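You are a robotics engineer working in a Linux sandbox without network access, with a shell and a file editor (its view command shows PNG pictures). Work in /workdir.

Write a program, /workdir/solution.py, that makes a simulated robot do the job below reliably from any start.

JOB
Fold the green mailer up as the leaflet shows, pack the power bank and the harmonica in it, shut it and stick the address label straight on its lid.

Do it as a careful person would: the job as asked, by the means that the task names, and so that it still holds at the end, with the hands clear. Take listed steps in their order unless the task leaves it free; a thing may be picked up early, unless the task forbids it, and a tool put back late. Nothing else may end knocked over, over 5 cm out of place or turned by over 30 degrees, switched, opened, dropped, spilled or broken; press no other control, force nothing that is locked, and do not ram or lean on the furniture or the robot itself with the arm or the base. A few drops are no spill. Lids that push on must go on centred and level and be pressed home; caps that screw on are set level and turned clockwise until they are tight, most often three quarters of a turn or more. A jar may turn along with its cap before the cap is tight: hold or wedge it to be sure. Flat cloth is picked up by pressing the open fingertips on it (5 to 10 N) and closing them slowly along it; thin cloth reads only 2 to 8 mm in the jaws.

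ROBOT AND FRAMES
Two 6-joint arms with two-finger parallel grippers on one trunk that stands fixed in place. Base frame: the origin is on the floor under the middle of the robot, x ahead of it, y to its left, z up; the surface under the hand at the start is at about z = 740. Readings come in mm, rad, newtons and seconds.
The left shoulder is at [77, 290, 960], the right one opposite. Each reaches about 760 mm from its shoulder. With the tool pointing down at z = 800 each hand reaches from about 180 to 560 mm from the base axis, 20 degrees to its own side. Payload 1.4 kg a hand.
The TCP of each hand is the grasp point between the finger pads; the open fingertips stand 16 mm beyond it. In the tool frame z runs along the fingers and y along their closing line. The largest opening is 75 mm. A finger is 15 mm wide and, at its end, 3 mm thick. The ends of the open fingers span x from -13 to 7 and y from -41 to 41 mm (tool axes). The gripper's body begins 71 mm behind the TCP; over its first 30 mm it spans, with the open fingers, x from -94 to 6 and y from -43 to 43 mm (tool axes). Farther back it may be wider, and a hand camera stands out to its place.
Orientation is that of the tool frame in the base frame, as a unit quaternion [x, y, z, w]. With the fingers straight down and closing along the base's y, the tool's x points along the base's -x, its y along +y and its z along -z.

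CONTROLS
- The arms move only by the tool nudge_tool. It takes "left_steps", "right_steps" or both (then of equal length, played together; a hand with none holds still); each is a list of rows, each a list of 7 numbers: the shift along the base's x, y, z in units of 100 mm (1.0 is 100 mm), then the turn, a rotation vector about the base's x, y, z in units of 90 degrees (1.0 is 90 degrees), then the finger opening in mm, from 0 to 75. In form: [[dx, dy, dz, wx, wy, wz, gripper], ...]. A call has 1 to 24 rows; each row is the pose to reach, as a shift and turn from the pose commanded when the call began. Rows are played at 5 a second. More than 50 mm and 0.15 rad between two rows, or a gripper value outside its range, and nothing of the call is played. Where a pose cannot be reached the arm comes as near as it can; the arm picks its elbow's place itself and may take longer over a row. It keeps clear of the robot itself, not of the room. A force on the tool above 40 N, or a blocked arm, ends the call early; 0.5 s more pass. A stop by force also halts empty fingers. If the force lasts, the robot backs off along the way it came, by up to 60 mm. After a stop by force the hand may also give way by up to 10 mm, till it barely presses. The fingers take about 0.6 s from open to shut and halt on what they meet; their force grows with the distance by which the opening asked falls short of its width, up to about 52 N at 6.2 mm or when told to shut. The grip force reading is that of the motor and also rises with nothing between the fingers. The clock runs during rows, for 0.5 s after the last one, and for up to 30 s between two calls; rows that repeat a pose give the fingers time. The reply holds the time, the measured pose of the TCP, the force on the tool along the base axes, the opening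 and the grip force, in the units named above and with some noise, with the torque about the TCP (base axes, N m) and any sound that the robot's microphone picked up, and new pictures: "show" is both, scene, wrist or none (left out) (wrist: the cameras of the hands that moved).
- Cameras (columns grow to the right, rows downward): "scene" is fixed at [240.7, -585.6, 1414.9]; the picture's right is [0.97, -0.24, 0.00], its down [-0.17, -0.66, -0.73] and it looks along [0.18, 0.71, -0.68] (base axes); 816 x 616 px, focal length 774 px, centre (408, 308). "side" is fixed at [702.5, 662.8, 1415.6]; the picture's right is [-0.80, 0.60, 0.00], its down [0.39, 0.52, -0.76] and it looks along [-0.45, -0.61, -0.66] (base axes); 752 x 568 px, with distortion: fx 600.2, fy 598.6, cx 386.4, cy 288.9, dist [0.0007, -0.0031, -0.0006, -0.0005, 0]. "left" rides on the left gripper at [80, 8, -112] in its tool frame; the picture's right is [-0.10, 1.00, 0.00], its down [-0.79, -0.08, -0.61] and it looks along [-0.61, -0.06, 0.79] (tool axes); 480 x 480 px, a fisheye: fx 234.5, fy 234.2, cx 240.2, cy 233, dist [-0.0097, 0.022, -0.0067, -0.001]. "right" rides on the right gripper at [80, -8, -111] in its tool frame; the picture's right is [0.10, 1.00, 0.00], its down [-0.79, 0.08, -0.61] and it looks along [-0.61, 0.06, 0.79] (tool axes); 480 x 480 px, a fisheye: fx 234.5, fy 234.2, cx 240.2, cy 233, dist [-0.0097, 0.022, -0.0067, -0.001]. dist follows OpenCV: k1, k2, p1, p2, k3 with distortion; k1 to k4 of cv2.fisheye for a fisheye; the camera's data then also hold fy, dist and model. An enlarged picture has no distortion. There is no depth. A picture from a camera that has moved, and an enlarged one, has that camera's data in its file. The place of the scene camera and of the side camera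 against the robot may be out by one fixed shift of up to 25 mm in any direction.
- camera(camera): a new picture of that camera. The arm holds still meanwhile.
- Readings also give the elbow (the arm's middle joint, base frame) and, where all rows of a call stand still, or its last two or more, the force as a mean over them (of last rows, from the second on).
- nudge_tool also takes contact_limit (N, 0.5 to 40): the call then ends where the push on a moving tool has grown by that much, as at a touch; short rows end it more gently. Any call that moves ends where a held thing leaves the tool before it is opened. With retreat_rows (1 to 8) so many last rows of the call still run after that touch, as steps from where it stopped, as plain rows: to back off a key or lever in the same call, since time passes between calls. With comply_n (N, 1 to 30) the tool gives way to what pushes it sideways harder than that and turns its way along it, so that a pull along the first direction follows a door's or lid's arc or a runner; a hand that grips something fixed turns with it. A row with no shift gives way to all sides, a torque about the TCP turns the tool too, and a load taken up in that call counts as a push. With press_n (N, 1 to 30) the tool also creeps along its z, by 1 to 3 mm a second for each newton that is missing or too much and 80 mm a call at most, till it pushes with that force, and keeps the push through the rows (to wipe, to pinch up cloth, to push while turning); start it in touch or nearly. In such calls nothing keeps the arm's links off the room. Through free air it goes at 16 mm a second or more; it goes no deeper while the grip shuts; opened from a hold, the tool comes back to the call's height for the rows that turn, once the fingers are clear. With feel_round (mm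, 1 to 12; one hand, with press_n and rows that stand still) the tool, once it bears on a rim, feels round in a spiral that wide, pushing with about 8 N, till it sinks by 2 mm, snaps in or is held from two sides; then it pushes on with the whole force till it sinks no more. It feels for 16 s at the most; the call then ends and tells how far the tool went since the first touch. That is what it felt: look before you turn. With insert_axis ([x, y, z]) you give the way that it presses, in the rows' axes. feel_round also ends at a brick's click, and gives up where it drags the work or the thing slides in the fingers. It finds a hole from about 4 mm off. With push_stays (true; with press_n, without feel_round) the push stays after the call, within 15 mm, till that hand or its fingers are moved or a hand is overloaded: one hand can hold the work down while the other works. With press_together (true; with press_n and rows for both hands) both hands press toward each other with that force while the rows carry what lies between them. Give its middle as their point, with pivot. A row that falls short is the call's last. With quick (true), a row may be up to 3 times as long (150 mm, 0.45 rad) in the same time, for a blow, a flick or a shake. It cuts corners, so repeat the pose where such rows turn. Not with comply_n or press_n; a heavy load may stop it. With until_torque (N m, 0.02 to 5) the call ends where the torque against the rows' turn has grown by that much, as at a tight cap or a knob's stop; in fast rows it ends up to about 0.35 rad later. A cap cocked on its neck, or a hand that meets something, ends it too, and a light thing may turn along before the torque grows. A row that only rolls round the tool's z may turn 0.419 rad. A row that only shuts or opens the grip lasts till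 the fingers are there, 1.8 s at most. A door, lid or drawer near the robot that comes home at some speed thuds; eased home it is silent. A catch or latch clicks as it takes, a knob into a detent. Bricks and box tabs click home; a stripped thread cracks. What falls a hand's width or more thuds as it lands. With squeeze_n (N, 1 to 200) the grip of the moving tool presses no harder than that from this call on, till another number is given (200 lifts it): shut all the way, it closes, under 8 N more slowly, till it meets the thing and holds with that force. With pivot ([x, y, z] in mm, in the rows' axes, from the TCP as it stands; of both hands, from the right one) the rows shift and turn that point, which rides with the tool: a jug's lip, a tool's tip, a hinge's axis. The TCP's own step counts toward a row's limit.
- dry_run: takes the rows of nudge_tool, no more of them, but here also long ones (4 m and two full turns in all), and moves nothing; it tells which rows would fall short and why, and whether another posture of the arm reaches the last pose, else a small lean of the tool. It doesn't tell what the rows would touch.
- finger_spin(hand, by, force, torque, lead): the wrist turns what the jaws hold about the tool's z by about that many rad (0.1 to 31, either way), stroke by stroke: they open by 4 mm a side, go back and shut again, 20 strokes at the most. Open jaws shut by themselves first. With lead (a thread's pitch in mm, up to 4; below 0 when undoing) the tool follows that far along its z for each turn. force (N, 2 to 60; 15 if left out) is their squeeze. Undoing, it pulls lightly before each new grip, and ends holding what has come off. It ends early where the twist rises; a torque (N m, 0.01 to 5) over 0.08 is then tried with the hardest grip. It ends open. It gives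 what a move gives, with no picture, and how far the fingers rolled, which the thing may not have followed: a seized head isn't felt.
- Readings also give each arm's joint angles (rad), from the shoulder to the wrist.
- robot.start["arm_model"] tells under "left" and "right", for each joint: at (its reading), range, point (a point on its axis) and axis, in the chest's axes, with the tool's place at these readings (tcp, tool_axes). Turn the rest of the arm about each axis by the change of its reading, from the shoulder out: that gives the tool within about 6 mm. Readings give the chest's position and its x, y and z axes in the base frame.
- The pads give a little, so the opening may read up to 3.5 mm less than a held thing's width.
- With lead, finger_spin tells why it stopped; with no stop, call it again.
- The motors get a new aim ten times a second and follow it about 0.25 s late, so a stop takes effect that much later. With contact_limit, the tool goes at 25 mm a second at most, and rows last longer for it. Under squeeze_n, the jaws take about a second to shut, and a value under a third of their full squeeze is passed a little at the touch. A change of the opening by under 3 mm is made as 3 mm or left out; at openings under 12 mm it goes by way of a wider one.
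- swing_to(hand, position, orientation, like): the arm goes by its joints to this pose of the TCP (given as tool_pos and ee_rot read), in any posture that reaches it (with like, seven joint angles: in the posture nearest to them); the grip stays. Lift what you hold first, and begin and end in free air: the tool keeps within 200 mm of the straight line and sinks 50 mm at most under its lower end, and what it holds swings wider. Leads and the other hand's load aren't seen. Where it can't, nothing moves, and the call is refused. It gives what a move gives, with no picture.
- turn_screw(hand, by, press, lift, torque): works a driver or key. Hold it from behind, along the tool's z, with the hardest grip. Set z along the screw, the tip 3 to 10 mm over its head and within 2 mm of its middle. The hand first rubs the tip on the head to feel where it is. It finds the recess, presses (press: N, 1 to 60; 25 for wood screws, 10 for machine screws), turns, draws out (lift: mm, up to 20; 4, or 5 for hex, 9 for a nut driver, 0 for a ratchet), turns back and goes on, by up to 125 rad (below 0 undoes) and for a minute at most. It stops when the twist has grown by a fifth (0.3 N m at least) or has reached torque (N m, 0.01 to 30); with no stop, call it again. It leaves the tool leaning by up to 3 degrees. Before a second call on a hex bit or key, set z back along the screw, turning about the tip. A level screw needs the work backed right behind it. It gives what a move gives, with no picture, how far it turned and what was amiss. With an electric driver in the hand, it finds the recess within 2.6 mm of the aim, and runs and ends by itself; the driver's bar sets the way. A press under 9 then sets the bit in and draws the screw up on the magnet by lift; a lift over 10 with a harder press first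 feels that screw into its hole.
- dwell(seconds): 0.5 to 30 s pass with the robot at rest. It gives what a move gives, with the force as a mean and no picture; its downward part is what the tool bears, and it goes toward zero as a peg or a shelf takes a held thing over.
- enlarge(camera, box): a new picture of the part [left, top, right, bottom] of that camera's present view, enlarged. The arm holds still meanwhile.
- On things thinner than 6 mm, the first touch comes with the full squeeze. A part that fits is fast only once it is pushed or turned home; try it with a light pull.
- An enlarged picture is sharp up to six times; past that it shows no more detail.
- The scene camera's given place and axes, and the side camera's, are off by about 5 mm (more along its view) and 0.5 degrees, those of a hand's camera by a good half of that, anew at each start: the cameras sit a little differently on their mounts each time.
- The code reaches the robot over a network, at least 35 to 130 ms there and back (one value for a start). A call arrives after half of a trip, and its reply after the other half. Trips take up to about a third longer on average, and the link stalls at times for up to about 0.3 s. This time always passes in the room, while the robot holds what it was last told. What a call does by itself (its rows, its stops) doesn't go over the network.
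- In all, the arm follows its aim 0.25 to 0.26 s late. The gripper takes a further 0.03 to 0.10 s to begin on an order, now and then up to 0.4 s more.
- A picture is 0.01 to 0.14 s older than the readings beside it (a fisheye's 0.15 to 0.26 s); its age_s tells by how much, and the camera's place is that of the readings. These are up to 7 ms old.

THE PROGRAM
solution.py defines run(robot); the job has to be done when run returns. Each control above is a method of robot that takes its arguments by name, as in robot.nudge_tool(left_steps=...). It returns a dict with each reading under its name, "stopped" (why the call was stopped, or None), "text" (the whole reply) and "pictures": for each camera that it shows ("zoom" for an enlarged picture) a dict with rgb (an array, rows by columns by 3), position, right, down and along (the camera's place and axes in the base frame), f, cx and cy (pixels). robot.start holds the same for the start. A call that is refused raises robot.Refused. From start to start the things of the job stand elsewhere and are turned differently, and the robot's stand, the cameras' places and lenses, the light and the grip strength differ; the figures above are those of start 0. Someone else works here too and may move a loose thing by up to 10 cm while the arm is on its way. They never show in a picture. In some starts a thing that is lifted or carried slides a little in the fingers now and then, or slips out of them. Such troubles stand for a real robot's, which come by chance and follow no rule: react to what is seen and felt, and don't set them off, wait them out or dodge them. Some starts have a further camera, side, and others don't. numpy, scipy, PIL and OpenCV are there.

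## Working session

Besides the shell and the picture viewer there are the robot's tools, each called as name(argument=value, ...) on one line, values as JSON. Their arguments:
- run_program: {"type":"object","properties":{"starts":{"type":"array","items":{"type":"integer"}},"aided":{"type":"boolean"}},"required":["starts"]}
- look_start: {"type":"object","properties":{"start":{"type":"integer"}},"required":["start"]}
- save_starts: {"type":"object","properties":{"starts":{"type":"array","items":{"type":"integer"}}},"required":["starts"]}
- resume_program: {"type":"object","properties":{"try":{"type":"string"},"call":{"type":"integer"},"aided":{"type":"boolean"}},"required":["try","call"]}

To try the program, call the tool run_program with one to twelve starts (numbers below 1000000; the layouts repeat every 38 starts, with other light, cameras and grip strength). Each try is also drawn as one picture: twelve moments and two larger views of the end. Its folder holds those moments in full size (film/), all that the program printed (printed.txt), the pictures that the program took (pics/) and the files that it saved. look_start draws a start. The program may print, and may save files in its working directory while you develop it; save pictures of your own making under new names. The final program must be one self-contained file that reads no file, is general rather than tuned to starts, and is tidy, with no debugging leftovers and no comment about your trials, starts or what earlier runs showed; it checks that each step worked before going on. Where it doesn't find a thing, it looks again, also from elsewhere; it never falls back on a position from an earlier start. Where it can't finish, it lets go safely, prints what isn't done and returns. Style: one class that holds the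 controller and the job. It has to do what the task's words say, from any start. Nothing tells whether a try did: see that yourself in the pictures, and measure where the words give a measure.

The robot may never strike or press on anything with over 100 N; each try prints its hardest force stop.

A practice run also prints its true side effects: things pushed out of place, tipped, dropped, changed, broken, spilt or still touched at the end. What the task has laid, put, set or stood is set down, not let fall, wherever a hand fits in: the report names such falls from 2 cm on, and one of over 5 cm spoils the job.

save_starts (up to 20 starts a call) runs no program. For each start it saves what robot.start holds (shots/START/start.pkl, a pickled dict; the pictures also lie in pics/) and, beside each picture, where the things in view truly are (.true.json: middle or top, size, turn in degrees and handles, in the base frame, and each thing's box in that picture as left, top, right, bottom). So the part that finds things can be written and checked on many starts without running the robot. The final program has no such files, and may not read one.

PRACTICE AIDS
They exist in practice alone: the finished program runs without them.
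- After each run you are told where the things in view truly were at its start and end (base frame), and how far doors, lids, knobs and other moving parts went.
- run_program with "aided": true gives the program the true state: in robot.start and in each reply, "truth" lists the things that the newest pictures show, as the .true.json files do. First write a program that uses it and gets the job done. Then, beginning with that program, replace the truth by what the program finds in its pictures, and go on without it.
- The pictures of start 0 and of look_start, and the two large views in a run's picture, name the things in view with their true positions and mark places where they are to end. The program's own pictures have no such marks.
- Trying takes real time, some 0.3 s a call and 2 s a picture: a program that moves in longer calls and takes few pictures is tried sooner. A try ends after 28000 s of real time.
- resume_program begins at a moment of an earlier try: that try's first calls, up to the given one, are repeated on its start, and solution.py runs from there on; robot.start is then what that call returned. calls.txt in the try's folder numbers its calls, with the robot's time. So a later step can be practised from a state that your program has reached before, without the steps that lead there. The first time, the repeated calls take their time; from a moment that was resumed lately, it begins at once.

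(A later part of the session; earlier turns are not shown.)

run_program(starts=[77,79,81,82,84,86,87,90,95,101,103,108], aided=true)

```text
start 77: the program ran to its end; ended at 1066 s after 603 calls; force stops 0; side effects: none; picture: runs/066_start77/film.png
truly, at the start (base frame, mm): green mailer middle [374.0, -183.0, 741.0], turned -19.0 degrees; power bank middle [509.0, 200.0, 749.0], turned -66.0 degrees; green mailer inside top [375.0, -179.0, 743.0], turned -19.0 degrees; harmonica middle [418.0, 299.0, 749.0], turned -7.0 degrees; address label middle [491.0, -417.0, 815.0], turned -82.0 degrees; green mailer left lid wing middle [324.0, 20.0, 741.0], turned to 0.0 degrees (shut 90.0, open 0.0); green mailer tuck flap middle [458.0, 60.0, 741.0], turned to -0.0 degrees (shut 90.0, open 0.0); green mailer lid middle [431.0, -18.0, 741.0], turned to -0.0 degrees (shut 90.0, open 0.0); green mailer left back ear middle [283.0, -60.0, 741.0], turned to 0.0 degrees (shut 90.0, open 0.0); green mailer left outer wall middle [249.0, -140.0, 741.0], turned to -0.0 degrees (shut 90.0, open 0.0); green mailer left front ear middle [226.0, -224.0, 741.0], turned to -0.0 degrees (shut 90.0, open 0.0); green mailer left wall top middle [218.0, -129.0, 741.0], turned to -0.0 degrees (shut 90.0, open 0.0); green mailer front wall middle [345.0, -266.0, 741.0], turned to 0.0 degrees (shut 90.0, open 0.0); green mailer left inner wall middle [188.0, -119.0, 741.0], turned to -0.0 degrees (shut 90.0, open 0.0); green mailer back wall middle [403.0, -100.0, 741.0], turned to -0.0 degrees (shut 90.0, open 0.0); green mailer right lid wing middle [539.0, -54.0, 741.0], turned to 0.0 degrees (shut 90.0, open 0.0)
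truly, at the end (base frame, mm): green mailer middle [403.0, 0.0, 741.0], turned -94.0 degrees; power bank middle [409.0, 45.0, 752.0], turned -5.0 degrees; green mailer inside top [407.0, 0.0, 743.0], turned -94.0 degrees; harmonica middle [399.0, -34.0, 752.0], turned -50.0 degrees; address label middle [491.0, -417.0, 815.0], turned -82.0 degrees; green mailer right lid wing middle [456.0, -117.0, 858.0], turned to -1.3 degrees (shut 90.0, open 0.0); green mailer right wall top middle [395.0, -99.0, 799.0], turned to 93.6 degrees (shut 90.0, open 0.0); green mailer left wall top middle [410.0, 100.0, 799.0], turned to 93.6 degrees (shut 90.0, open 0.0); label feeder middle [532.0, -411.0, 777.0], turned -82.0 degrees; green mailer left lid wing middle [450.0, 89.0, 859.0], turned to 89.6 degrees (shut 90.0, open 0.0); green mailer left front ear middle [378.0, 103.0, 769.0], turned to 89.5 degrees (shut 90.0, open 0.0); green mailer right outer wall middle [395.0, -103.0, 771.0], turned to 89.5 degrees (shut 90.0, open 0.0); green mailer right inner wall middle [395.0, -96.0, 771.0], turned to 85.7 degrees (shut 90.0, open 0.0); green mailer left outer wall middle [410.0, 104.0, 771.0], turned to 89.5 degrees (shut 90.0, open 0.0); green mailer left inner wall middle [410.0, 97.0, 771.0], turned to 85.7 degrees (shut 90.0, open 0.0); green mailer right back ear middle [428.0, -102.0, 769.0], turned to 89.5 degrees (shut 90.0, open 0.0)
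truly, parts that move: green mailer left lid wing turns from 90 (shut) to 0 (open) degrees: 0 at the start, -16.7 to 159.7 on the way, 89.6 at the end; green mailer tuck flap turns from 90 (shut) to 0 (open) degrees: -0 at the start, -1.4 to -0 on the way, 0 at the end; green mailer lid turns from 90 (shut) to 0 (open) degrees: -0 at the start, -4.9 to 6.4 on the way, -1.5 at the end; green mailer left back ear turns from 90 (shut) to 0 (open) degrees: 0 at the start, -49.1 to 166.2 on the way, 89.5 at the end; green mailer left outer wall turns from 90 (shut) to 0 (open) degrees: -0 at the start, -4.3 to 90.4 on the way, 89.5 at the end; green mailer left front ear turns from 90 (shut) to 0 (open) degrees: -0 at the start, -70.7 to 164.1 on the way, 89.5 at the end; green mailer left wall top turns from 90 (shut) to 0 (open) degrees: -0 at the start, -0.2 to 99.6 on the way, 93.6 at the end; green mailer front wall turns from 90 (shut) to 0 (open) degrees: 0 at the start, 0 to 158.6 on the way, 90.8 at the end
Stopped: could not fold the left wing. Not done: shutting the lid, labelling.

start 79: the program ran to its end; ended at 1203 s after 674 calls; force stops 0; side effects: none; picture: runs/066_start79/film.png
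truly, at the start (base frame, mm): green mailer middle [421.0, 20.0, 741.0], turned 124.0 degrees; power bank middle [459.0, 352.0, 749.0], turned 20.0 degrees; green mailer inside top [418.0, 18.0, 743.0], turned 124.0 degrees; harmonica middle [339.0, 274.0, 749.0], turned 139.0 degrees; address label middle [539.0, -350.0, 815.0], turned -64.0 degrees; green mailer lid middle [277.0, -77.0, 741.0], turned to -0.0 degrees (shut 90.0, open 0.0); green mailer right inner wall middle [311.0, 183.0, 741.0], turned to 0.0 degrees (shut 90.0, open 0.0); green mailer right wall top middle [329.0, 157.0, 741.0], turned to 0.0 degrees (shut 90.0, open 0.0); green mailer tuck flap middle [208.0, -123.0, 741.0], turned to -0.0 degrees (shut 90.0, open 0.0); green mailer right outer wall middle [347.0, 130.0, 741.0], turned to -0.0 degrees (shut 90.0, open 0.0); green mailer right lid wing middle [212.0, 16.0, 741.0], turned to 0.0 degrees (shut 90.0, open 0.0); green mailer back wall middle [348.0, -29.0, 741.0], turned to -0.0 degrees (shut 90.0, open 0.0); green mailer right front ear middle [423.0, 173.0, 741.0], turned to -0.0 degrees (shut 90.0, open 0.0); green mailer left lid wing middle [339.0, -172.0, 741.0], turned to 0.0 degrees (shut 90.0, open 0.0); green mailer right back ear middle [279.0, 76.0, 741.0], turned to 0.0 degrees (shut 90.0, open 0.0); green mailer left back ear middle [420.0, -132.0, 741.0], turned to 0.0 degrees (shut 90.0, open 0.0)
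truly, at the end (base frame, mm): green mailer middle [393.0, -5.0, 741.0], turned -94.0 degrees; power bank middle [396.0, 41.0, 752.0], turned -3.0 degrees; green mailer inside top [397.0, -5.0, 743.0], turned -94.0 degrees; harmonica middle [393.0, -39.0, 752.0], turned 130.0 degrees; address label middle [539.0, -350.0, 815.0], turned -64.0 degrees; green mailer right lid wing middle [444.0, -122.0, 858.0], turned to -1.3 degrees (shut 90.0, open 0.0); green mailer right wall top middle [387.0, -105.0, 799.0], turned to 93.5 degrees (shut 90.0, open 0.0); green mailer left lid wing middle [448.0, 102.0, 858.0], turned to 30.0 degrees (shut 90.0, open 0.0); green mailer right front ear middle [354.0, -103.0, 769.0], turned to 89.5 degrees (shut 90.0, open 0.0); green mailer right outer wall middle [386.0, -108.0, 771.0], turned to 89.5 degrees (shut 90.0, open 0.0); green mailer left wall top middle [400.0, 95.0, 799.0], turned to 93.1 degrees (shut 90.0, open 0.0); green mailer right inner wall middle [387.0, -101.0, 771.0], turned to 85.8 degrees (shut 90.0, open 0.0); green mailer left front ear middle [367.0, 97.0, 769.0], turned to 89.5 degrees (shut 90.0, open 0.0); green mailer right back ear middle [419.0, -107.0, 769.0], turned to 89.5 degrees (shut 90.0, open 0.0); green mailer left outer wall middle [400.0, 98.0, 771.0], turned to 89.5 degrees (shut 90.0, open 0.0); green mailer left inner wall middle [400.0, 91.0, 771.0], turned to 86.2 degrees (shut 90.0, open 0.0)
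truly, parts that move: green mailer lid turns from 90 (shut) to 0 (open) degrees: -0 at the start, -9.6 to 6.9 on the way, 0.8 at the end; green mailer right inner wall turns from 90 (shut) to 0 (open) degrees: 0 at the start, 0 to 108.1 on the way, 85.8 at the end; green mailer right wall top turns from 90 (shut) to 0 (open) degrees: 0 at the start, 0 to 99.6 on the way, 93.5 at the end; green mailer tuck flap turns from 90 (shut) to 0 (open) degrees: -0 at the start, -1.2 to 0.4 on the way, 0.3 at the end; green mailer right outer wall turns from 90 (shut) to 0 (open) degrees: -0 at the start, -0 to 90.4 on the way, 89.5 at the end; green mailer right lid wing turns from 90 (shut) to 0 (open) degrees: 0 at the start, -6.1 to 7.9 on the way, -1.3 at the end; green mailer back wall turns from 90 (shut) to 0 (open) degrees: -0 at the start, -0 to 159.4 on the way, 90.3 at the end; green mailer right front ear turns from 90 (shut) to 0 (open) degrees: -0 at the start, -69.1 to 165.3 on the way, 89.5 at the end
Stopped: could not fold the left wing. Not done: shutting the lid, labelling.

start 81: the program ran to its end; ended at 1333 s after 751 calls; force stops 0; side effects: none; picture: runs/066_start81/film.png
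truly, at the start (base frame, mm): green mailer middle [372.0, -148.0, 741.0], turned -95.0 degrees; power bank middle [551.0, 241.0, 749.0], turned 45.0 degrees; green mailer inside top [376.0, -148.0, 743.0], turned -95.0 degrees; harmonica middle [429.0, 348.0, 749.0], turned 102.0 degrees; address label middle [440.0, -437.0, 815.0], turned -59.0 degrees; green mailer front wall middle [284.0, -141.0, 741.0], turned to 0.0 degrees (shut 90.0, open 0.0); green mailer right outer wall middle [361.0, -280.0, 741.0], turned to -0.0 degrees (shut 90.0, open 0.0); green mailer right front ear middle [275.0, -267.0, 741.0], turned to -0.0 degrees (shut 90.0, open 0.0); green mailer right wall top middle [358.0, -312.0, 741.0], turned to 0.0 degrees (shut 90.0, open 0.0); green mailer back wall middle [460.0, -155.0, 741.0], turned to -0.0 degrees (shut 90.0, open 0.0); green mailer right back ear middle [448.0, -281.0, 741.0], turned to 0.0 degrees (shut 90.0, open 0.0); green mailer left inner wall middle [388.0, 48.0, 741.0], turned to 0.0 degrees (shut 90.0, open 0.0); green mailer right inner wall middle [356.0, -344.0, 741.0], turned to 0.0 degrees (shut 90.0, open 0.0); green mailer left wall top middle [385.0, 16.0, 741.0], turned to 0.0 degrees (shut 90.0, open 0.0); green mailer left front ear middle [295.0, -15.0, 741.0], turned to -0.0 degrees (shut 90.0, open 0.0); green mailer left outer wall middle [382.0, -16.0, 741.0], turned to -0.0 degrees (shut 90.0, open 0.0)
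truly, at the end (base frame, mm): green mailer middle [409.0, 19.0, 741.0], turned -74.0 degrees; power bank middle [398.0, 64.0, 752.0], turned 17.0 degrees; green mailer inside top [412.0, 20.0, 743.0], turned -74.0 degrees; harmonica middle [419.0, -15.0, 752.0], turned 150.0 degrees; address label middle [414.0, -1.0, 799.0], turned -74.0 degrees; green mailer right wall top middle [436.0, -77.0, 800.0], turned to 90.1 degrees (shut 90.0, open 0.0); green mailer left wall top middle [381.0, 116.0, 799.0], turned to 93.3 degrees (shut 90.0, open 0.0); green mailer left front ear middle [350.0, 107.0, 769.0], turned to 89.5 degrees (shut 90.0, open 0.0); green mailer right front ear middle [404.0, -86.0, 769.0], turned to 89.5 degrees (shut 90.0, open 0.0); green mailer left outer wall middle [381.0, 119.0, 771.0], turned to 89.5 degrees (shut 90.0, open 0.0); green mailer right outer wall middle [437.0, -80.0, 771.0], turned to 89.5 degrees (shut 90.0, open 0.0); green mailer left inner wall middle [382.0, 112.0, 771.0], turned to 86.0 degrees (shut 90.0, open 0.0); green mailer right inner wall middle [435.0, -73.0, 771.0], turned to 89.1 degrees (shut 90.0, open 0.0); green mailer left lid wing middle [384.0, 107.0, 776.0], turned to 92.4 degrees (shut 90.0, open 0.0); green mailer right lid wing middle [434.0, -68.0, 776.0], turned to 92.9 degrees (shut 90.0, open 0.0); green mailer left back ear middle [413.0, 125.0, 769.0], turned to 89.5 degrees (shut 90.0, open 0.0)
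truly, parts that move: green mailer front wall turns from 90 (shut) to 0 (open) degrees: 0 at the start, 0 to 158.3 on the way, 89.4 at the end; green mailer right outer wall turns from 90 (shut) to 0 (open) degrees: -0 at the start, -0 to 90.4 on the way, 89.5 at the end; green mailer right front ear turns from 90 (shut) to 0 (open) degrees: -0 at the start, -69.7 to 166.6 on the way, 89.5 at the end; green mailer right wall top turns from 90 (shut) to 0 (open) degrees: 0 at the start, 0 to 99.6 on the way, 90.1 at the end; green mailer back wall turns from 90 (shut) to 0 (open) degrees: -0 at the start, -0 to 155.5 on the way, 91 at the end; green mailer right back ear turns from 90 (shut) to 0 (open) degrees: 0 at the start, -54.6 to 168.6 on the way, 89.5 at the end; green mailer left inner wall turns from 90 (shut) to 0 (open) degrees: 0 at the start, 0 to 108 on the way, 86 at the end; green mailer right inner wall turns from 90 (shut) to 0 (open) degrees: 0 at the start, 0 to 107.9 on the way, 89.1 at the end
The mailer is folded, packed, shut and labelled.

start 82: the program ran to its end; ended at 473 s after 252 calls; force stops 3, the hardest at 50 N; side effects: none; picture: runs/066_start82/film.png
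truly, at the start (base frame, mm): green mailer middle [305.0, -2.0, 741.0], turned -74.0 degrees; power bank middle [417.0, 313.0, 749.0], turned -159.0 degrees; green mailer inside top [309.0, -1.0, 743.0], turned -74.0 degrees; harmonica middle [224.0, 297.0, 749.0], turned -160.0 degrees; address label middle [389.0, -367.0, 815.0], turned -118.0 degrees; green mailer right outer wall middle [342.0, -129.0, 741.0], turned to -0.0 degrees (shut 90.0, open 0.0); green mailer left back ear middle [353.0, 143.0, 741.0], turned to 0.0 degrees (shut 90.0, open 0.0); green mailer right front ear middle [257.0, -147.0, 741.0], turned to -0.0 degrees (shut 90.0, open 0.0); green mailer left wall top middle [258.0, 156.0, 741.0], turned to 0.0 degrees (shut 90.0, open 0.0); green mailer left outer wall middle [268.0, 125.0, 741.0], turned to -0.0 degrees (shut 90.0, open 0.0); green mailer right wall top middle [351.0, -160.0, 741.0], turned to 0.0 degrees (shut 90.0, open 0.0); green mailer left inner wall middle [249.0, 187.0, 741.0], turned to 0.0 degrees (shut 90.0, open 0.0); green mailer right inner wall middle [360.0, -191.0, 741.0], turned to 0.0 degrees (shut 90.0, open 0.0); green mailer right back ear middle [424.0, -99.0, 741.0], turned to 0.0 degrees (shut 90.0, open 0.0); green mailer front wall middle [221.0, -27.0, 741.0], turned to 0.0 degrees (shut 90.0, open 0.0); green mailer left lid wing middle [441.0, 156.0, 741.0], turned to 0.0 degrees (shut 90.0, open 0.0)
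truly, at the end (base frame, mm): green mailer middle [343.0, -60.0, 742.0], turned -87.0 degrees; power bank middle [347.0, 430.0, 749.0], turned -135.0 degrees; green mailer inside top [347.0, -60.0, 743.0], turned -87.0 degrees; harmonica middle [331.0, 544.0, 749.0], turned -89.0 degrees; address label middle [389.0, -367.0, 815.0], turned -118.0 degrees; label feeder middle [426.0, -386.0, 777.0], turned -118.0 degrees; green mailer right inner wall middle [354.0, -256.0, 742.0], turned to 0.1 degrees (shut 90.0, open 0.0); green mailer right wall top middle [352.0, -224.0, 742.0], turned to -0.1 degrees (shut 90.0, open 0.0); green mailer right front ear middle [263.0, -190.0, 742.0], turned to 0.0 degrees (shut 90.0, open 0.0); green mailer right outer wall middle [350.0, -192.0, 742.0], turned to 0.0 degrees (shut 90.0, open 0.0); green mailer left inner wall middle [332.0, 137.0, 742.0], turned to -0.0 degrees (shut 90.0, open 0.0); green mailer right back ear middle [436.0, -181.0, 745.0], turned to 0.0 degrees (shut 90.0, open 0.0); green mailer left wall top middle [334.0, 105.0, 742.0], turned to 0.2 degrees (shut 90.0, open 0.0); green mailer left outer wall middle [336.0, 72.0, 742.0], turned to 0.0 degrees (shut 90.0, open 0.0); green mailer right lid wing middle [524.0, -163.0, 757.0], turned to 0.1 degrees (shut 90.0, open 0.0); green mailer left front ear middle [249.0, 61.0, 742.0], turned to 0.0 degrees (shut 90.0, open 0.0)
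truly, parts that move: green mailer right outer wall turns from 90 (shut) to 0 (open) degrees: -0 at the start, -0 to -0 on the way, 0 at the end; green mailer left back ear turns from 90 (shut) to 0 (open) degrees: 0 at the start, 0 to 43.3 on the way, 20.1 at the end; green mailer right front ear turns from 90 (shut) to 0 (open) degrees: -0 at the start, -0 to -0 on the way, 0 at the end; green mailer left wall top turns from 90 (shut) to 0 (open) degrees: 0 at the start, 0 to 0.2 on the way, 0.2 at the end; green mailer left outer wall turns from 90 (shut) to 0 (open) degrees: -0 at the start, -0 to 0.1 on the way, 0 at the end; green mailer right wall top turns from 90 (shut) to 0 (open) degrees: 0 at the start, -0.1 to 0.2 on the way, -0.1 at the end; green mailer left inner wall turns from 90 (shut) to 0 (open) degrees: 0 at the start, 0 to 0 on the way, -0 at the end; green mailer right inner wall turns from 90 (shut) to 0 (open) degrees: 0 at the start, 0 to 0.1 on the way, 0.1 at the end
Stopped: could not raise the front wall. Not done: folding its front and back, folding its sides, packing, shutting the lid, labelling.

start 84: the program ran to its end; ended at 1367 s after 774 calls; force stops 0; side effects: none; picture: runs/066_start84/film.png
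truly, at the start (base frame, mm): green mailer middle [328.0, -42.0, 741.0], turned -52.0 degrees; power bank middle [510.0, 333.0, 749.0], turned -79.0 degrees; green mailer inside top [331.0, -40.0, 743.0], turned -52.0 degrees; harmonica middle [301.0, 286.0, 749.0], turned -139.0 degrees; address label middle [567.0, -286.0, 815.0], turned -95.0 degrees; green mailer front wall middle [259.0, -96.0, 741.0], turned to 0.0 degrees (shut 90.0, open 0.0); green mailer left lid wing middle [396.0, 155.0, 741.0], turned to 0.0 degrees (shut 90.0, open 0.0); green mailer right front ear middle [338.0, -195.0, 741.0], turned to -0.0 degrees (shut 90.0, open 0.0); green mailer left back ear middle [319.0, 110.0, 741.0], turned to 0.0 degrees (shut 90.0, open 0.0); green mailer right outer wall middle [410.0, -147.0, 741.0], turned to -0.0 degrees (shut 90.0, open 0.0); green mailer right wall top middle [430.0, -172.0, 741.0], turned to 0.0 degrees (shut 90.0, open 0.0); green mailer back wall middle [397.0, 12.0, 741.0], turned to -0.0 degrees (shut 90.0, open 0.0); green mailer right inner wall middle [449.0, -197.0, 741.0], turned to 0.0 degrees (shut 90.0, open 0.0); green mailer right back ear middle [474.0, -88.0, 741.0], turned to 0.0 degrees (shut 90.0, open 0.0); green mailer left inner wall middle [207.0, 112.0, 741.0], turned to 0.0 degrees (shut 90.0, open 0.0); green mailer left wall top middle [226.0, 87.0, 741.0], turned to 0.0 degrees (shut 90.0, open 0.0)
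truly, at the end (base frame, mm): green mailer middle [390.0, -3.0, 741.0], turned -90.0 degrees; power bank middle [392.0, 25.0, 752.0], turned -180.0 degrees; green mailer inside top [394.0, -3.0, 743.0], turned -90.0 degrees; harmonica middle [393.0, -52.0, 752.0], turned 135.0 degrees; address label middle [567.0, -286.0, 815.0], turned -95.0 degrees; green mailer right inner wall middle [391.0, -158.0, 788.0], turned to 35.1 degrees (shut 90.0, open 0.0); green mailer right wall top middle [391.0, -164.0, 758.0], turned to 57.9 degrees (shut 90.0, open 0.0); green mailer left lid wing middle [418.0, 87.0, 855.0], turned to 93.8 degrees (shut 90.0, open 0.0); green mailer right lid wing middle [420.0, -94.0, 855.0], turned to 93.1 degrees (shut 90.0, open 0.0); green mailer left wall top middle [389.0, 97.0, 799.0], turned to 93.3 degrees (shut 90.0, open 0.0); green mailer left front ear middle [357.0, 97.0, 769.0], turned to 89.5 degrees (shut 90.0, open 0.0); green mailer right front ear middle [358.0, -106.0, 769.0], turned to 85.2 degrees (shut 90.0, open 0.0); green mailer right outer wall middle [391.0, -135.0, 748.0], turned to 12.6 degrees (shut 90.0, open 0.0); green mailer left outer wall middle [389.0, 100.0, 771.0], turned to 89.5 degrees (shut 90.0, open 0.0); green mailer left inner wall middle [389.0, 93.0, 771.0], turned to 86.0 degrees (shut 90.0, open 0.0); green mailer left back ear middle [422.0, 97.0, 769.0], turned to 89.5 degrees (shut 90.0, open 0.0)
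truly, parts that move: green mailer front wall turns from 90 (shut) to 0 (open) degrees: 0 at the start, 0 to 158 on the way, 90.5 at the end; green mailer left lid wing turns from 90 (shut) to 0 (open) degrees: 0 at the start, -16.9 to 167 on the way, 93.8 at the end; green mailer right front ear turns from 90 (shut) to 0 (open) degrees: -0 at the start, -68.5 to 171.4 on the way, 85.2 at the end; green mailer left back ear turns from 90 (shut) to 0 (open) degrees: 0 at the start, -45.6 to 168.8 on the way, 89.5 at the end; green mailer right outer wall turns from 90 (shut) to 0 (open) degrees: -0 at the start, -0 to 90.5 on the way, 12.6 at the end; green mailer right wall top turns from 90 (shut) to 0 (open) degrees: 0 at the start, 0 to 110.4 on the way, 57.9 at the end; green mailer back wall turns from 90 (shut) to 0 (open) degrees: -0 at the start, -0 to 153 on the way, 91.3 at the end; green mailer right inner wall turns from 90 (shut) to 0 (open) degrees: 0 at the start, 0 to 63.5 on the way, 35.1 at the end
Stopped: could not crease the lid. Not done: shutting the lid, labelling.

start 86: the program ran to its end; ended at 1110 s after 623 calls; force stops 1, the hardest at 63 N; side effects: none; picture: runs/066_start86/film.png
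truly, at the start (base frame, mm): green mailer middle [313.0, 17.0, 741.0], turned -108.0 degrees; power bank middle [501.0, 257.0, 749.0], turned 74.0 degrees; green mailer inside top [317.0, 16.0, 743.0], turned -108.0 degrees; harmonica middle [327.0, 340.0, 749.0], turned -142.0 degrees; address label middle [415.0, -309.0, 815.0], turned -53.0 degrees; green mailer right back ear middle [355.0, -130.0, 741.0], turned to 0.0 degrees (shut 90.0, open 0.0); green mailer right outer wall middle [271.0, -109.0, 741.0], turned to -0.0 degrees (shut 90.0, open 0.0); green mailer right wall top middle [261.0, -139.0, 741.0], turned to 0.0 degrees (shut 90.0, open 0.0); green mailer back wall middle [397.0, -11.0, 741.0], turned to -0.0 degrees (shut 90.0, open 0.0); green mailer right inner wall middle [251.0, -170.0, 741.0], turned to 0.0 degrees (shut 90.0, open 0.0); green mailer right lid wing middle [444.0, -146.0, 741.0], turned to 0.0 degrees (shut 90.0, open 0.0); green mailer right front ear middle [191.0, -75.0, 741.0], turned to -0.0 degrees (shut 90.0, open 0.0); green mailer left front ear middle [270.0, 164.0, 741.0], turned to -0.0 degrees (shut 90.0, open 0.0); green mailer left outer wall middle [355.0, 143.0, 741.0], turned to -0.0 degrees (shut 90.0, open 0.0); green mailer lid middle [479.0, -38.0, 741.0], turned to -0.0 degrees (shut 90.0, open 0.0); green mailer left wall top middle [365.0, 174.0, 741.0], turned to 0.0 degrees (shut 90.0, open 0.0)
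truly, at the end (base frame, mm): green mailer middle [389.0, 129.0, 741.0], turned -84.0 degrees; power bank middle [493.0, 461.0, 749.0], turned 45.0 degrees; green mailer inside top [393.0, 129.0, 743.0], turned -84.0 degrees; harmonica middle [340.0, 465.0, 749.0], turned -136.0 degrees; address label middle [415.0, -309.0, 815.0], turned -53.0 degrees; green mailer left lid wing middle [440.0, 248.0, 858.0], turned to -2.9 degrees (shut 90.0, open 0.0); green mailer left wall top middle [379.0, 228.0, 799.0], turned to 93.5 degrees (shut 90.0, open 0.0); green mailer left front ear middle [347.0, 225.0, 769.0], turned to 89.5 degrees (shut 90.0, open 0.0); green mailer left outer wall middle [379.0, 232.0, 771.0], turned to 89.5 degrees (shut 90.0, open 0.0); green mailer left inner wall middle [380.0, 225.0, 771.0], turned to 85.7 degrees (shut 90.0, open 0.0); label feeder middle [448.0, -284.0, 777.0], turned -53.0 degrees; green mailer left back ear middle [412.0, 232.0, 769.0], turned to 89.5 degrees (shut 90.0, open 0.0); green mailer tuck flap middle [452.0, 135.0, 940.0], turned to 0.1 degrees (shut 90.0, open 0.0); green mailer lid middle [450.0, 135.0, 857.0], turned to -0.9 degrees (shut 90.0, open 0.0); green mailer front wall middle [331.0, 123.0, 770.0], turned to 89.6 degrees (shut 90.0, open 0.0); green mailer back wall middle [448.0, 135.0, 771.0], turned to 89.5 degrees (shut 90.0, open 0.0)
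truly, parts that move: green mailer right back ear turns from 90 (shut) to 0 (open) degrees: 0 at the start, -47.9 to 166.7 on the way, 89.5 at the end; green mailer right outer wall turns from 90 (shut) to 0 (open) degrees: -0 at the start, -0.3 to 90.4 on the way, 89.5 at the end; green mailer right wall top turns from 90 (shut) to 0 (open) degrees: 0 at the start, 0 to 99.7 on the way, 93.7 at the end; green mailer back wall turns from 90 (shut) to 0 (open) degrees: -0 at the start, -0 to 153.6 on the way, 89.5 at the end; green mailer right inner wall turns from 90 (shut) to 0 (open) degrees: 0 at the start, 0 to 109.2 on the way, 85.6 at the end; green mailer right lid wing turns from 90 (shut) to 0 (open) degrees: 0 at the start, -8.9 to 10.2 on the way, -1.5 at the end; green mailer right front ear turns from 90 (shut) to 0 (open) degrees: -0 at the start, -69.3 to 145.3 on the way, 89.5 at the end; green mailer left front ear turns from 90 (shut) to 0 (open) degrees: -0 at the start, -69.3 to 164.4 on the way, 89.5 at the end
Stopped: could not latch the right side. Not done: folding its sides, packing, shutting the lid, labelling.

start 87: the program ran to its end; ended at 422 s after 233 calls; force stops 0; side effects: none; picture: runs/066_start87/film.png
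truly, at the start (base frame, mm): green mailer middle [289.0, 79.0, 741.0], turned -92.0 degrees; power bank middle [546.0, 347.0, 749.0], turned 168.0 degrees; green mailer inside top [293.0, 78.0, 743.0], turned -92.0 degrees; harmonica middle [271.0, 396.0, 749.0], turned 82.0 degrees; address label middle [417.0, -278.0, 815.0], turned -69.0 degrees; green mailer right outer wall middle [285.0, -54.0, 741.0], turned to -0.0 degrees (shut 90.0, open 0.0); green mailer right wall top middle [284.0, -86.0, 741.0], turned to 0.0 degrees (shut 90.0, open 0.0); green mailer right front ear middle [198.0, -45.0, 741.0], turned to -0.0 degrees (shut 90.0, open 0.0); green mailer left inner wall middle [296.0, 275.0, 741.0], turned to 0.0 degrees (shut 90.0, open 0.0); green mailer right inner wall middle [283.0, -118.0, 741.0], turned to 0.0 degrees (shut 90.0, open 0.0); green mailer left wall top middle [295.0, 243.0, 741.0], turned to 0.0 degrees (shut 90.0, open 0.0); green mailer right back ear middle [372.0, -50.0, 741.0], turned to 0.0 degrees (shut 90.0, open 0.0); green mailer left back ear middle [380.0, 202.0, 741.0], turned to 0.0 degrees (shut 90.0, open 0.0); green mailer left outer wall middle [294.0, 211.0, 741.0], turned to -0.0 degrees (shut 90.0, open 0.0); green mailer front wall middle [202.0, 81.0, 741.0], turned to 0.0 degrees (shut 90.0, open 0.0); green mailer back wall middle [377.0, 76.0, 741.0], turned to -0.0 degrees (shut 90.0, open 0.0)
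truly, at the end (base frame, mm): green mailer middle [289.0, 79.0, 741.0], turned -92.0 degrees; power bank middle [546.0, 347.0, 749.0], turned 168.0 degrees; green mailer inside top [293.0, 78.0, 743.0], turned -92.0 degrees; harmonica middle [271.0, 396.0, 749.0], turned 82.0 degrees; address label middle [417.0, -278.0, 815.0], turned -69.0 degrees; green mailer left inner wall middle [296.0, 275.0, 741.0], turned to 0.0 degrees (shut 90.0, open 0.0); green mailer left wall top middle [295.0, 243.0, 741.0], turned to 0.0 degrees (shut 90.0, open 0.0); green mailer left outer wall middle [294.0, 211.0, 741.0], turned to -0.0 degrees (shut 90.0, open 0.0); label feeder middle [455.0, -263.0, 777.0], turned -69.0 degrees; green mailer left back ear middle [380.0, 202.0, 741.0], turned to 0.0 degrees (shut 90.0, open 0.0); green mailer left front ear middle [207.0, 207.0, 741.0], turned to -0.0 degrees (shut 90.0, open 0.0); green mailer right inner wall middle [283.0, -118.0, 741.0], turned to 0.0 degrees (shut 90.0, open 0.0); green mailer left lid wing middle [469.0, 186.0, 741.0], turned to 0.0 degrees (shut 90.0, open 0.0); green mailer right wall top middle [284.0, -86.0, 741.0], turned to 0.0 degrees (shut 90.0, open 0.0); green mailer back wall middle [377.0, 76.0, 741.0], turned to -0.0 degrees (shut 90.0, open 0.0); green mailer front wall middle [202.0, 81.0, 741.0], turned to 0.0 degrees (shut 90.0, open 0.0)
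truly, parts that move: green mailer right outer wall turns from 90 (shut) to 0 (open) degrees: -0 at the start, -0 to -0 on the way, -0 at the end; green mailer right wall top turns from 90 (shut) to 0 (open) degrees: 0 at the start, 0 to 0 on the way, 0 at the end; green mailer right front ear turns from 90 (shut) to 0 (open) degrees: -0 at the start, -0 to -0 on the way, -0 at the end; green mailer left inner wall turns from 90 (shut) to 0 (open) degrees: 0 at the start, 0 to 0 on the way, 0 at the end; green mailer right inner wall turns from 90 (shut) to 0 (open) degrees: 0 at the start, 0 to 0 on the way, 0 at the end; green mailer left wall top turns from 90 (shut) to 0 (open) degrees: 0 at the start, 0 to 0 on the way, 0 at the end; green mailer right back ear turns from 90 (shut) to 0 (open) degrees: 0 at the start, 0 to 0 on the way, 0 at the end; green mailer left back ear turns from 90 (shut) to 0 (open) degrees: 0 at the start, 0 to 0 on the way, 0 at the end
Stopped: the power bank cannot be taken. Not done: placing the flat mailer, folding its front and back, folding its sides, packing, shutting the lid, labelling.

start 90: the program ran to its end; ended at 1432 s after 811 calls; force stops 1, the hardest at 40 N; side effects: none; picture: runs/066_start90/film.png
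truly, at the start (base frame, mm): green mailer middle [436.0, 17.0, 741.0], turned 4.0 degrees; power bank middle [453.0, 368.0, 749.0], turned 160.0 degrees; green mailer inside top [435.0, 21.0, 743.0], turned 4.0 degrees; harmonica middle [259.0, 386.0, 749.0], turned -149.0 degrees; address label middle [553.0, -331.0, 815.0], turned -99.0 degrees; green mailer left lid wing middle [311.0, 185.0, 741.0], turned to 0.0 degrees (shut 90.0, open 0.0); green mailer lid middle [425.0, 191.0, 741.0], turned to -0.0 degrees (shut 90.0, open 0.0); green mailer tuck flap middle [419.0, 274.0, 741.0], turned to -0.0 degrees (shut 90.0, open 0.0); green mailer left back ear middle [304.0, 96.0, 741.0], turned to 0.0 degrees (shut 90.0, open 0.0); green mailer back wall middle [430.0, 105.0, 741.0], turned to -0.0 degrees (shut 90.0, open 0.0); green mailer right lid wing middle [538.0, 200.0, 741.0], turned to 0.0 degrees (shut 90.0, open 0.0); green mailer left outer wall middle [303.0, 9.0, 741.0], turned to -0.0 degrees (shut 90.0, open 0.0); green mailer left wall top middle [271.0, 7.0, 741.0], turned to 0.0 degrees (shut 90.0, open 0.0); green mailer left inner wall middle [239.0, 5.0, 741.0], turned to 0.0 degrees (shut 90.0, open 0.0); green mailer right back ear middle [556.0, 112.0, 741.0], turned to 0.0 degrees (shut 90.0, open 0.0); green mailer left front ear middle [315.0, -77.0, 741.0], turned to -0.0 degrees (shut 90.0, open 0.0)
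truly, at the end (base frame, mm): green mailer middle [396.0, 3.0, 741.0], turned -91.0 degrees; power bank middle [400.0, 49.0, 752.0], turned 179.0 degrees; green mailer inside top [400.0, 3.0, 743.0], turned -91.0 degrees; harmonica middle [397.0, -33.0, 752.0], turned 134.0 degrees; address label middle [398.0, -16.0, 799.0], turned -90.0 degrees; green mailer left wall top middle [398.0, 103.0, 799.0], turned to 93.5 degrees (shut 90.0, open 0.0); green mailer right wall top middle [395.0, -97.0, 799.0], turned to 92.8 degrees (shut 90.0, open 0.0); green mailer left front ear middle [364.0, 103.0, 770.0], turned to 89.5 degrees (shut 90.0, open 0.0); green mailer left outer wall middle [398.0, 106.0, 771.0], turned to 89.5 degrees (shut 90.0, open 0.0); green mailer left inner wall middle [397.0, 99.0, 771.0], turned to 85.8 degrees (shut 90.0, open 0.0); green mailer right front ear middle [362.0, -97.0, 770.0], turned to 89.5 degrees (shut 90.0, open 0.0); green mailer right outer wall middle [395.0, -101.0, 771.0], turned to 89.5 degrees (shut 90.0, open 0.0); green mailer left lid wing middle [398.0, 93.0, 776.0], turned to 93.9 degrees (shut 90.0, open 0.0); green mailer right inner wall middle [395.0, -94.0, 771.0], turned to 86.5 degrees (shut 90.0, open 0.0); green mailer right lid wing middle [395.0, -88.0, 776.0], turned to 93.8 degrees (shut 90.0, open 0.0); green mailer left back ear middle [430.0, 103.0, 769.0], turned to 89.5 degrees (shut 90.0, open 0.0)
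truly, parts that move: green mailer left lid wing turns from 90 (shut) to 0 (open) degrees: 0 at the start, -17.4 to 165.1 on the way, 93.9 at the end; green mailer lid turns from 90 (shut) to 0 (open) degrees: -0 at the start, -46.4 to 91.5 on the way, 91.3 at the end; green mailer tuck flap turns from 90 (shut) to 0 (open) degrees: -0 at the start, -1.3 to 129 on the way, 88.2 at the end; green mailer left back ear turns from 90 (shut) to 0 (open) degrees: 0 at the start, -45.2 to 162.9 on the way, 89.5 at the end; green mailer back wall turns from 90 (shut) to 0 (open) degrees: -0 at the start, -0 to 152.9 on the way, 91 at the end; green mailer right lid wing turns from 90 (shut) to 0 (open) degrees: 0 at the start, -5.6 to 170.6 on the way, 93.8 at the end; green mailer left outer wall turns from 90 (shut) to 0 (open) degrees: -0 at the start, -4.7 to 90.4 on the way, 89.5 at the end; green mailer left wall top turns from 90 (shut) to 0 (open) degrees: 0 at the start, -0.3 to 99 on the way, 93.5 at the end
The mailer is folded, packed, shut and labelled.

start 95: the program ran to its end; ended at 454 s after 246 calls; force stops 1, the hardest at 41 N; side effects: none; picture: runs/066_start95/film.png
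truly, at the start (base frame, mm): green mailer middle [410.0, 7.0, 741.0], turned -126.0 degrees; power bank middle [397.0, 281.0, 749.0], turned 18.0 degrees; green mailer inside top [413.0, 5.0, 743.0], turned -126.0 degrees; harmonica middle [605.0, 251.0, 749.0], turned -163.0 degrees; address label middle [656.0, -240.0, 815.0], turned -111.0 degrees; green mailer right wall top middle [313.0, -126.0, 741.0], turned to 0.0 degrees (shut 90.0, open 0.0); green mailer right outer wall middle [332.0, -100.0, 741.0], turned to -0.0 degrees (shut 90.0, open 0.0); green mailer right inner wall middle [294.0, -152.0, 741.0], turned to 0.0 degrees (shut 90.0, open 0.0); green mailer right front ear middle [266.0, -43.0, 741.0], turned to -0.0 degrees (shut 90.0, open 0.0); green mailer right back ear middle [406.0, -146.0, 741.0], turned to 0.0 degrees (shut 90.0, open 0.0); green mailer front wall middle [339.0, 59.0, 741.0], turned to 0.0 degrees (shut 90.0, open 0.0); green mailer back wall middle [481.0, -45.0, 741.0], turned to -0.0 degrees (shut 90.0, open 0.0); green mailer right lid wing middle [485.0, -188.0, 741.0], turned to 0.0 degrees (shut 90.0, open 0.0); green mailer left front ear middle [414.0, 160.0, 741.0], turned to -0.0 degrees (shut 90.0, open 0.0); green mailer lid middle [551.0, -95.0, 741.0], turned to -0.0 degrees (shut 90.0, open 0.0); green mailer left outer wall middle [488.0, 114.0, 741.0], turned to -0.0 degrees (shut 90.0, open 0.0)
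truly, at the end (base frame, mm): green mailer middle [352.0, 30.0, 742.0], turned -94.0 degrees; power bank middle [391.0, 466.0, 749.0], turned 45.0 degrees; green mailer inside top [356.0, 29.0, 743.0], turned -94.0 degrees; harmonica middle [518.0, 448.0, 749.0], turned -135.0 degrees; address label middle [656.0, -240.0, 815.0], turned -111.0 degrees; green mailer left inner wall middle [366.0, 226.0, 742.0], turned to -0.0 degrees (shut 90.0, open 0.0); green mailer left wall top middle [364.0, 194.0, 742.0], turned to 0.1 degrees (shut 90.0, open 0.0); green mailer left front ear middle [275.0, 162.0, 743.0], turned to 0.4 degrees (shut 90.0, open 0.0); green mailer right inner wall middle [338.0, -167.0, 742.0], turned to -0.0 degrees (shut 90.0, open 0.0); green mailer left outer wall middle [362.0, 162.0, 742.0], turned to 0.1 degrees (shut 90.0, open 0.0); green mailer right wall top middle [341.0, -135.0, 742.0], turned to 0.0 degrees (shut 90.0, open 0.0); green mailer left back ear middle [447.0, 148.0, 752.0], turned to 16.8 degrees (shut 90.0, open 0.0); green mailer right outer wall middle [343.0, -103.0, 742.0], turned to 0.2 degrees (shut 90.0, open 0.0); green mailer right front ear middle [257.0, -90.0, 743.0], turned to 0.1 degrees (shut 90.0, open 0.0); green mailer right back ear middle [430.0, -102.0, 745.0], turned to 0.0 degrees (shut 90.0, open 0.0); green mailer front wall middle [265.0, 36.0, 742.0], turned to 0.3 degrees (shut 90.0, open 0.0)
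truly, parts that move: green mailer right wall top turns from 90 (shut) to 0 (open) degrees: 0 at the start, 0 to 0.1 on the way, 0 at the end; green mailer right outer wall turns from 90 (shut) to 0 (open) degrees: -0 at the start, -0 to 0.4 on the way, 0.2 at the end; green mailer right inner wall turns from 90 (shut) to 0 (open) degrees: 0 at the start, 0 to 0 on the way, -0 at the end; green mailer right front ear turns from 90 (shut) to 0 (open) degrees: -0 at the start, -0 to 0.1 on the way, 0.1 at the end; green mailer right back ear turns from 90 (shut) to 0 (open) degrees: 0 at the start, 0 to 0 on the way, 0 at the end; green mailer front wall turns from 90 (shut) to 0 (open) degrees: 0 at the start, -0.2 to 10.7 on the way, 0.3 at the end; green mailer back wall turns from 90 (shut) to 0 (open) degrees: -0 at the start, -0 to 89.2 on the way, 7.6 at the end; green mailer right lid wing turns from 90 (shut) to 0 (open) degrees: 0 at the start, 0 to 0 on the way, 0 at the end
Stopped: could not raise the front wall. Not done: folding its front and back, folding its sides, packing, shutting the lid, labelling.

start 101: the program ran to its end; ended at 537 s after 284 calls; force stops 1, the hardest at 45 N; side effects: none; picture: runs/066_start101/film.png
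truly, at the start (base frame, mm): green mailer middle [450.0, -162.0, 741.0], turned -63.0 degrees; power bank middle [611.0, 157.0, 749.0], turned -101.0 degrees; green mailer inside top [453.0, -160.0, 743.0], turned -63.0 degrees; harmonica middle [475.0, 153.0, 749.0], turned 178.0 degrees; address label middle [631.0, -493.0, 815.0], turned -63.0 degrees; green mailer front wall middle [371.0, -202.0, 741.0], turned to 0.0 degrees (shut 90.0, open 0.0); green mailer right front ear middle [429.0, -313.0, 741.0], turned to -0.0 degrees (shut 90.0, open 0.0); green mailer left front ear middle [315.0, -89.0, 741.0], turned to -0.0 degrees (shut 90.0, open 0.0); green mailer right outer wall middle [510.0, -280.0, 741.0], turned to -0.0 degrees (shut 90.0, open 0.0); green mailer left outer wall middle [390.0, -44.0, 741.0], turned to -0.0 degrees (shut 90.0, open 0.0); green mailer right wall top middle [524.0, -309.0, 741.0], turned to 0.0 degrees (shut 90.0, open 0.0); green mailer left wall top middle [375.0, -15.0, 741.0], turned to 0.0 degrees (shut 90.0, open 0.0); green mailer back wall middle [528.0, -122.0, 741.0], turned to -0.0 degrees (shut 90.0, open 0.0); green mailer right inner wall middle [539.0, -337.0, 741.0], turned to 0.0 degrees (shut 90.0, open 0.0); green mailer left inner wall middle [360.0, 14.0, 741.0], turned to 0.0 degrees (shut 90.0, open 0.0); green mailer right back ear middle [584.0, -235.0, 741.0], turned to 0.0 degrees (shut 90.0, open 0.0)
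truly, at the end (base frame, mm): green mailer middle [394.0, -5.0, 742.0], turned -91.0 degrees; power bank middle [528.0, 408.0, 749.0], turned 91.0 degrees; green mailer inside top [398.0, -5.0, 743.0], turned -91.0 degrees; harmonica middle [416.0, 452.0, 749.0], turned -135.0 degrees; address label middle [631.0, -493.0, 815.0], turned -63.0 degrees; green mailer right inner wall middle [390.0, -201.0, 742.0], turned to -0.0 degrees (shut 90.0, open 0.0); green mailer left inner wall middle [398.0, 192.0, 742.0], turned to 0.1 degrees (shut 90.0, open 0.0); green mailer right wall top middle [390.0, -170.0, 742.0], turned to 0.1 degrees (shut 90.0, open 0.0); green mailer right front ear middle [304.0, -129.0, 742.0], turned to 1.0 degrees (shut 90.0, open 0.0); green mailer left wall top middle [397.0, 160.0, 742.0], turned to 0.2 degrees (shut 90.0, open 0.0); green mailer left front ear middle [309.0, 123.0, 742.0], turned to 1.4 degrees (shut 90.0, open 0.0); green mailer right outer wall middle [391.0, -137.0, 742.0], turned to 0.2 degrees (shut 90.0, open 0.0); green mailer left outer wall middle [396.0, 128.0, 742.0], turned to 0.1 degrees (shut 90.0, open 0.0); green mailer right back ear middle [477.0, -133.0, 746.0], turned to 0.3 degrees (shut 90.0, open 0.0); green mailer left back ear middle [481.0, 118.0, 754.0], turned to 19.8 degrees (shut 90.0, open 0.0); green mailer front wall middle [306.0, -3.0, 742.0], turned to -1.5 degrees (shut 90.0, open 0.0)
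truly, parts that move: green mailer front wall turns from 90 (shut) to 0 (open) degrees: 0 at the start, -5.6 to 8.6 on the way, -1.5 at the end; green mailer right front ear turns from 90 (shut) to 0 (open) degrees: -0 at the start, -0 to 1 on the way, 1 at the end; green mailer left front ear turns from 90 (shut) to 0 (open) degrees: -0 at the start, -0 to 1.4 on the way, 1.4 at the end; green mailer right outer wall turns from 90 (shut) to 0 (open) degrees: -0 at the start, -0 to 0.2 on the way, 0.2 at the end; green mailer left outer wall turns from 90 (shut) to 0 (open) degrees: -0 at the start, -0 to 0.1 on the way, 0.1 at the end; green mailer right wall top turns from 90 (shut) to 0 (open) degrees: 0 at the start, 0 to 0.2 on the way, 0.1 at the end; green mailer left wall top turns from 90 (shut) to 0 (open) degrees: 0 at the start, -0.1 to 0.2 on the way, 0.2 at the end; green mailer back wall turns from 90 (shut) to 0 (open) degrees: -0 at the start, -0 to 86.8 on the way, 8.6 at the end
Stopped: could not raise the front wall. Not done: folding its front and back, folding its sides, packing, shutting the lid, labelling.

start 103: the program ran to its end; ended at 1263 s after 726 calls; force stops 0; side effects: none; picture: runs/066_start103/film.png
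truly, at the start (base frame, mm): green mailer middle [439.0, 156.0, 741.0], turned -99.0 degrees; power bank middle [366.0, 435.0, 749.0], turned 151.0 degrees; green mailer inside top [443.0, 155.0, 743.0], turned -99.0 degrees; harmonica middle [598.0, 333.0, 749.0], turned 128.0 degrees; address label middle [623.0, -290.0, 815.0], turned -71.0 degrees; green mailer left front ear middle [373.0, 294.0, 741.0], turned to -0.0 degrees (shut 90.0, open 0.0); green mailer right front ear middle [334.0, 45.0, 741.0], turned to -0.0 degrees (shut 90.0, open 0.0); green mailer front wall middle [352.0, 169.0, 741.0], turned to 0.0 degrees (shut 90.0, open 0.0); green mailer right inner wall middle [408.0, -39.0, 741.0], turned to 0.0 degrees (shut 90.0, open 0.0); green mailer right wall top middle [413.0, -7.0, 741.0], turned to 0.0 degrees (shut 90.0, open 0.0); green mailer right outer wall middle [418.0, 25.0, 741.0], turned to -0.0 degrees (shut 90.0, open 0.0); green mailer left outer wall middle [460.0, 286.0, 741.0], turned to -0.0 degrees (shut 90.0, open 0.0); green mailer left wall top middle [465.0, 318.0, 741.0], turned to 0.0 degrees (shut 90.0, open 0.0); green mailer left inner wall middle [470.0, 350.0, 741.0], turned to 0.0 degrees (shut 90.0, open 0.0); green mailer right back ear middle [505.0, 17.0, 741.0], turned to 0.0 degrees (shut 90.0, open 0.0); green mailer left back ear middle [545.0, 266.0, 741.0], turned to 0.0 degrees (shut 90.0, open 0.0)
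truly, at the end (base frame, mm): green mailer middle [393.0, 17.0, 741.0], turned -89.0 degrees; power bank middle [394.0, 64.0, 752.0], turned -179.0 degrees; green mailer inside top [397.0, 17.0, 743.0], turned -89.0 degrees; harmonica middle [393.0, -17.0, 752.0], turned 136.0 degrees; address label middle [393.0, -5.0, 799.0], turned -89.0 degrees; green mailer left wall top middle [390.0, 118.0, 799.0], turned to 92.8 degrees (shut 90.0, open 0.0); green mailer right wall top middle [395.0, -83.0, 799.0], turned to 93.6 degrees (shut 90.0, open 0.0); green mailer left front ear middle [357.0, 117.0, 769.0], turned to 89.5 degrees (shut 90.0, open 0.0); green mailer left outer wall middle [390.0, 121.0, 771.0], turned to 89.5 degrees (shut 90.0, open 0.0); green mailer right front ear middle [362.0, -84.0, 769.0], turned to 89.5 degrees (shut 90.0, open 0.0); green mailer right outer wall middle [395.0, -86.0, 771.0], turned to 89.5 degrees (shut 90.0, open 0.0); green mailer left inner wall middle [390.0, 114.0, 771.0], turned to 86.5 degrees (shut 90.0, open 0.0); green mailer left lid wing middle [391.0, 109.0, 776.0], turned to 91.8 degrees (shut 90.0, open 0.0); green mailer right inner wall middle [395.0, -79.0, 771.0], turned to 85.7 degrees (shut 90.0, open 0.0); green mailer right lid wing middle [395.0, -74.0, 776.0], turned to 91.6 degrees (shut 90.0, open 0.0); green mailer left back ear middle [423.0, 118.0, 769.0], turned to 89.5 degrees (shut 90.0, open 0.0)
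truly, parts that move: green mailer left front ear turns from 90 (shut) to 0 (open) degrees: -0 at the start, -68.6 to 163.7 on the way, 89.5 at the end; green mailer right front ear turns from 90 (shut) to 0 (open) degrees: -0 at the start, -68.6 to 162.9 on the way, 89.5 at the end; green mailer front wall turns from 90 (shut) to 0 (open) degrees: 0 at the start, 0 to 158 on the way, 89.4 at the end; green mailer right inner wall turns from 90 (shut) to 0 (open) degrees: 0 at the start, 0 to 108.9 on the way, 85.7 at the end; green mailer right wall top turns from 90 (shut) to 0 (open) degrees: 0 at the start, -0.2 to 99.6 on the way, 93.6 at the end; green mailer right outer wall turns from 90 (shut) to 0 (open) degrees: -0 at the start, -0 to 90.4 on the way, 89.5 at the end; green mailer left outer wall turns from 90 (shut) to 0 (open) degrees: -0 at the start, -4.7 to 90.4 on the way, 89.5 at the end; green mailer left wall top turns from 90 (shut) to 0 (open) degrees: 0 at the start, -0.2 to 99.5 on the way, 92.8 at the end
The mailer is folded, packed, shut and labelled.

start 108: the program ran to its end; ended at 1480 s after 830 calls; force stops 0; side effects: none; picture: runs/066_start108/film.png
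truly, at the start (base frame, mm): green mailer middle [565.0, 0.0, 741.0], turned 84.0 degrees; power bank middle [497.0, 369.0, 749.0], turned -79.0 degrees; green mailer inside top [561.0, 0.0, 743.0], turned 84.0 degrees; harmonica middle [306.0, 355.0, 749.0], turned -141.0 degrees; address label middle [541.0, -286.0, 815.0], turned -98.0 degrees; green mailer right lid wing middle [402.0, 131.0, 741.0], turned to 0.0 degrees (shut 90.0, open 0.0); green mailer right back ear middle [492.0, 134.0, 741.0], turned to 0.0 degrees (shut 90.0, open 0.0); green mailer tuck flap middle [310.0, 26.0, 741.0], turned to -0.0 degrees (shut 90.0, open 0.0); green mailer left lid wing middle [379.0, -95.0, 741.0], turned to 0.0 degrees (shut 90.0, open 0.0); green mailer lid middle [392.0, 18.0, 741.0], turned to -0.0 degrees (shut 90.0, open 0.0); green mailer right inner wall middle [585.0, 196.0, 741.0], turned to 0.0 degrees (shut 90.0, open 0.0); green mailer right wall top middle [582.0, 164.0, 741.0], turned to 0.0 degrees (shut 90.0, open 0.0); green mailer right outer wall middle [579.0, 132.0, 741.0], turned to -0.0 degrees (shut 90.0, open 0.0); green mailer left back ear middle [466.0, -117.0, 741.0], turned to 0.0 degrees (shut 90.0, open 0.0); green mailer back wall middle [478.0, 9.0, 741.0], turned to -0.0 degrees (shut 90.0, open 0.0); green mailer left outer wall middle [552.0, -132.0, 741.0], turned to -0.0 degrees (shut 90.0, open 0.0)
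truly, at the end (base frame, mm): green mailer middle [393.0, 15.0, 741.0], turned -90.0 degrees; power bank middle [395.0, 63.0, 752.0], turned 0.0 degrees; green mailer inside top [397.0, 15.0, 743.0], turned -90.0 degrees; harmonica middle [396.0, -22.0, 752.0], turned 135.0 degrees; address label middle [395.0, -9.0, 799.0], turned -91.0 degrees; green mailer left wall top middle [392.0, 116.0, 799.0], turned to 93.6 degrees (shut 90.0, open 0.0); green mailer right wall top middle [393.0, -85.0, 799.0], turned to 93.3 degrees (shut 90.0, open 0.0); green mailer left front ear middle [359.0, 115.0, 769.0], turned to 89.5 degrees (shut 90.0, open 0.0); green mailer left outer wall middle [392.0, 119.0, 771.0], turned to 89.5 degrees (shut 90.0, open 0.0); green mailer right front ear middle [360.0, -85.0, 769.0], turned to 89.5 degrees (shut 90.0, open 0.0); green mailer right outer wall middle [393.0, -88.0, 771.0], turned to 89.5 degrees (shut 90.0, open 0.0); green mailer left inner wall middle [392.0, 112.0, 771.0], turned to 85.7 degrees (shut 90.0, open 0.0); green mailer right inner wall middle [393.0, -81.0, 771.0], turned to 86.0 degrees (shut 90.0, open 0.0); green mailer left lid wing middle [392.0, 106.0, 776.0], turned to 93.2 degrees (shut 90.0, open 0.0); green mailer right lid wing middle [394.0, -75.0, 776.0], turned to 93.9 degrees (shut 90.0, open 0.0); green mailer left back ear middle [424.0, 116.0, 769.0], turned to 89.5 degrees (shut 90.0, open 0.0)
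truly, parts that move: green mailer right lid wing turns from 90 (shut) to 0 (open) degrees: 0 at the start, -7.3 to 172 on the way, 93.9 at the end; green mailer right back ear turns from 90 (shut) to 0 (open) degrees: 0 at the start, -43.4 to 162.1 on the way, 89.5 at the end; green mailer tuck flap turns from 90 (shut) to 0 (open) degrees: -0 at the start, -1.1 to 127.5 on the way, 88.3 at the end; green mailer left lid wing turns from 90 (shut) to 0 (open) degrees: 0 at the start, -17.3 to 171.6 on the way, 93.2 at the end; green mailer lid turns from 90 (shut) to 0 (open) degrees: -0 at the start, -45.2 to 91.4 on the way, 91.3 at the end; green mailer right inner wall turns from 90 (shut) to 0 (open) degrees: 0 at the start, 0 to 106 on the way, 86 at the end; green mailer right wall top turns from 90 (shut) to 0 (open) degrees: 0 at the start, -0.1 to 99.7 on the way, 93.3 at the end; green mailer right outer wall turns from 90 (shut) to 0 (open) degrees: -0 at the start, -0.1 to 90.4 on the way, 89.5 at the end
The mailer is folded, packed, shut and labelled.
```

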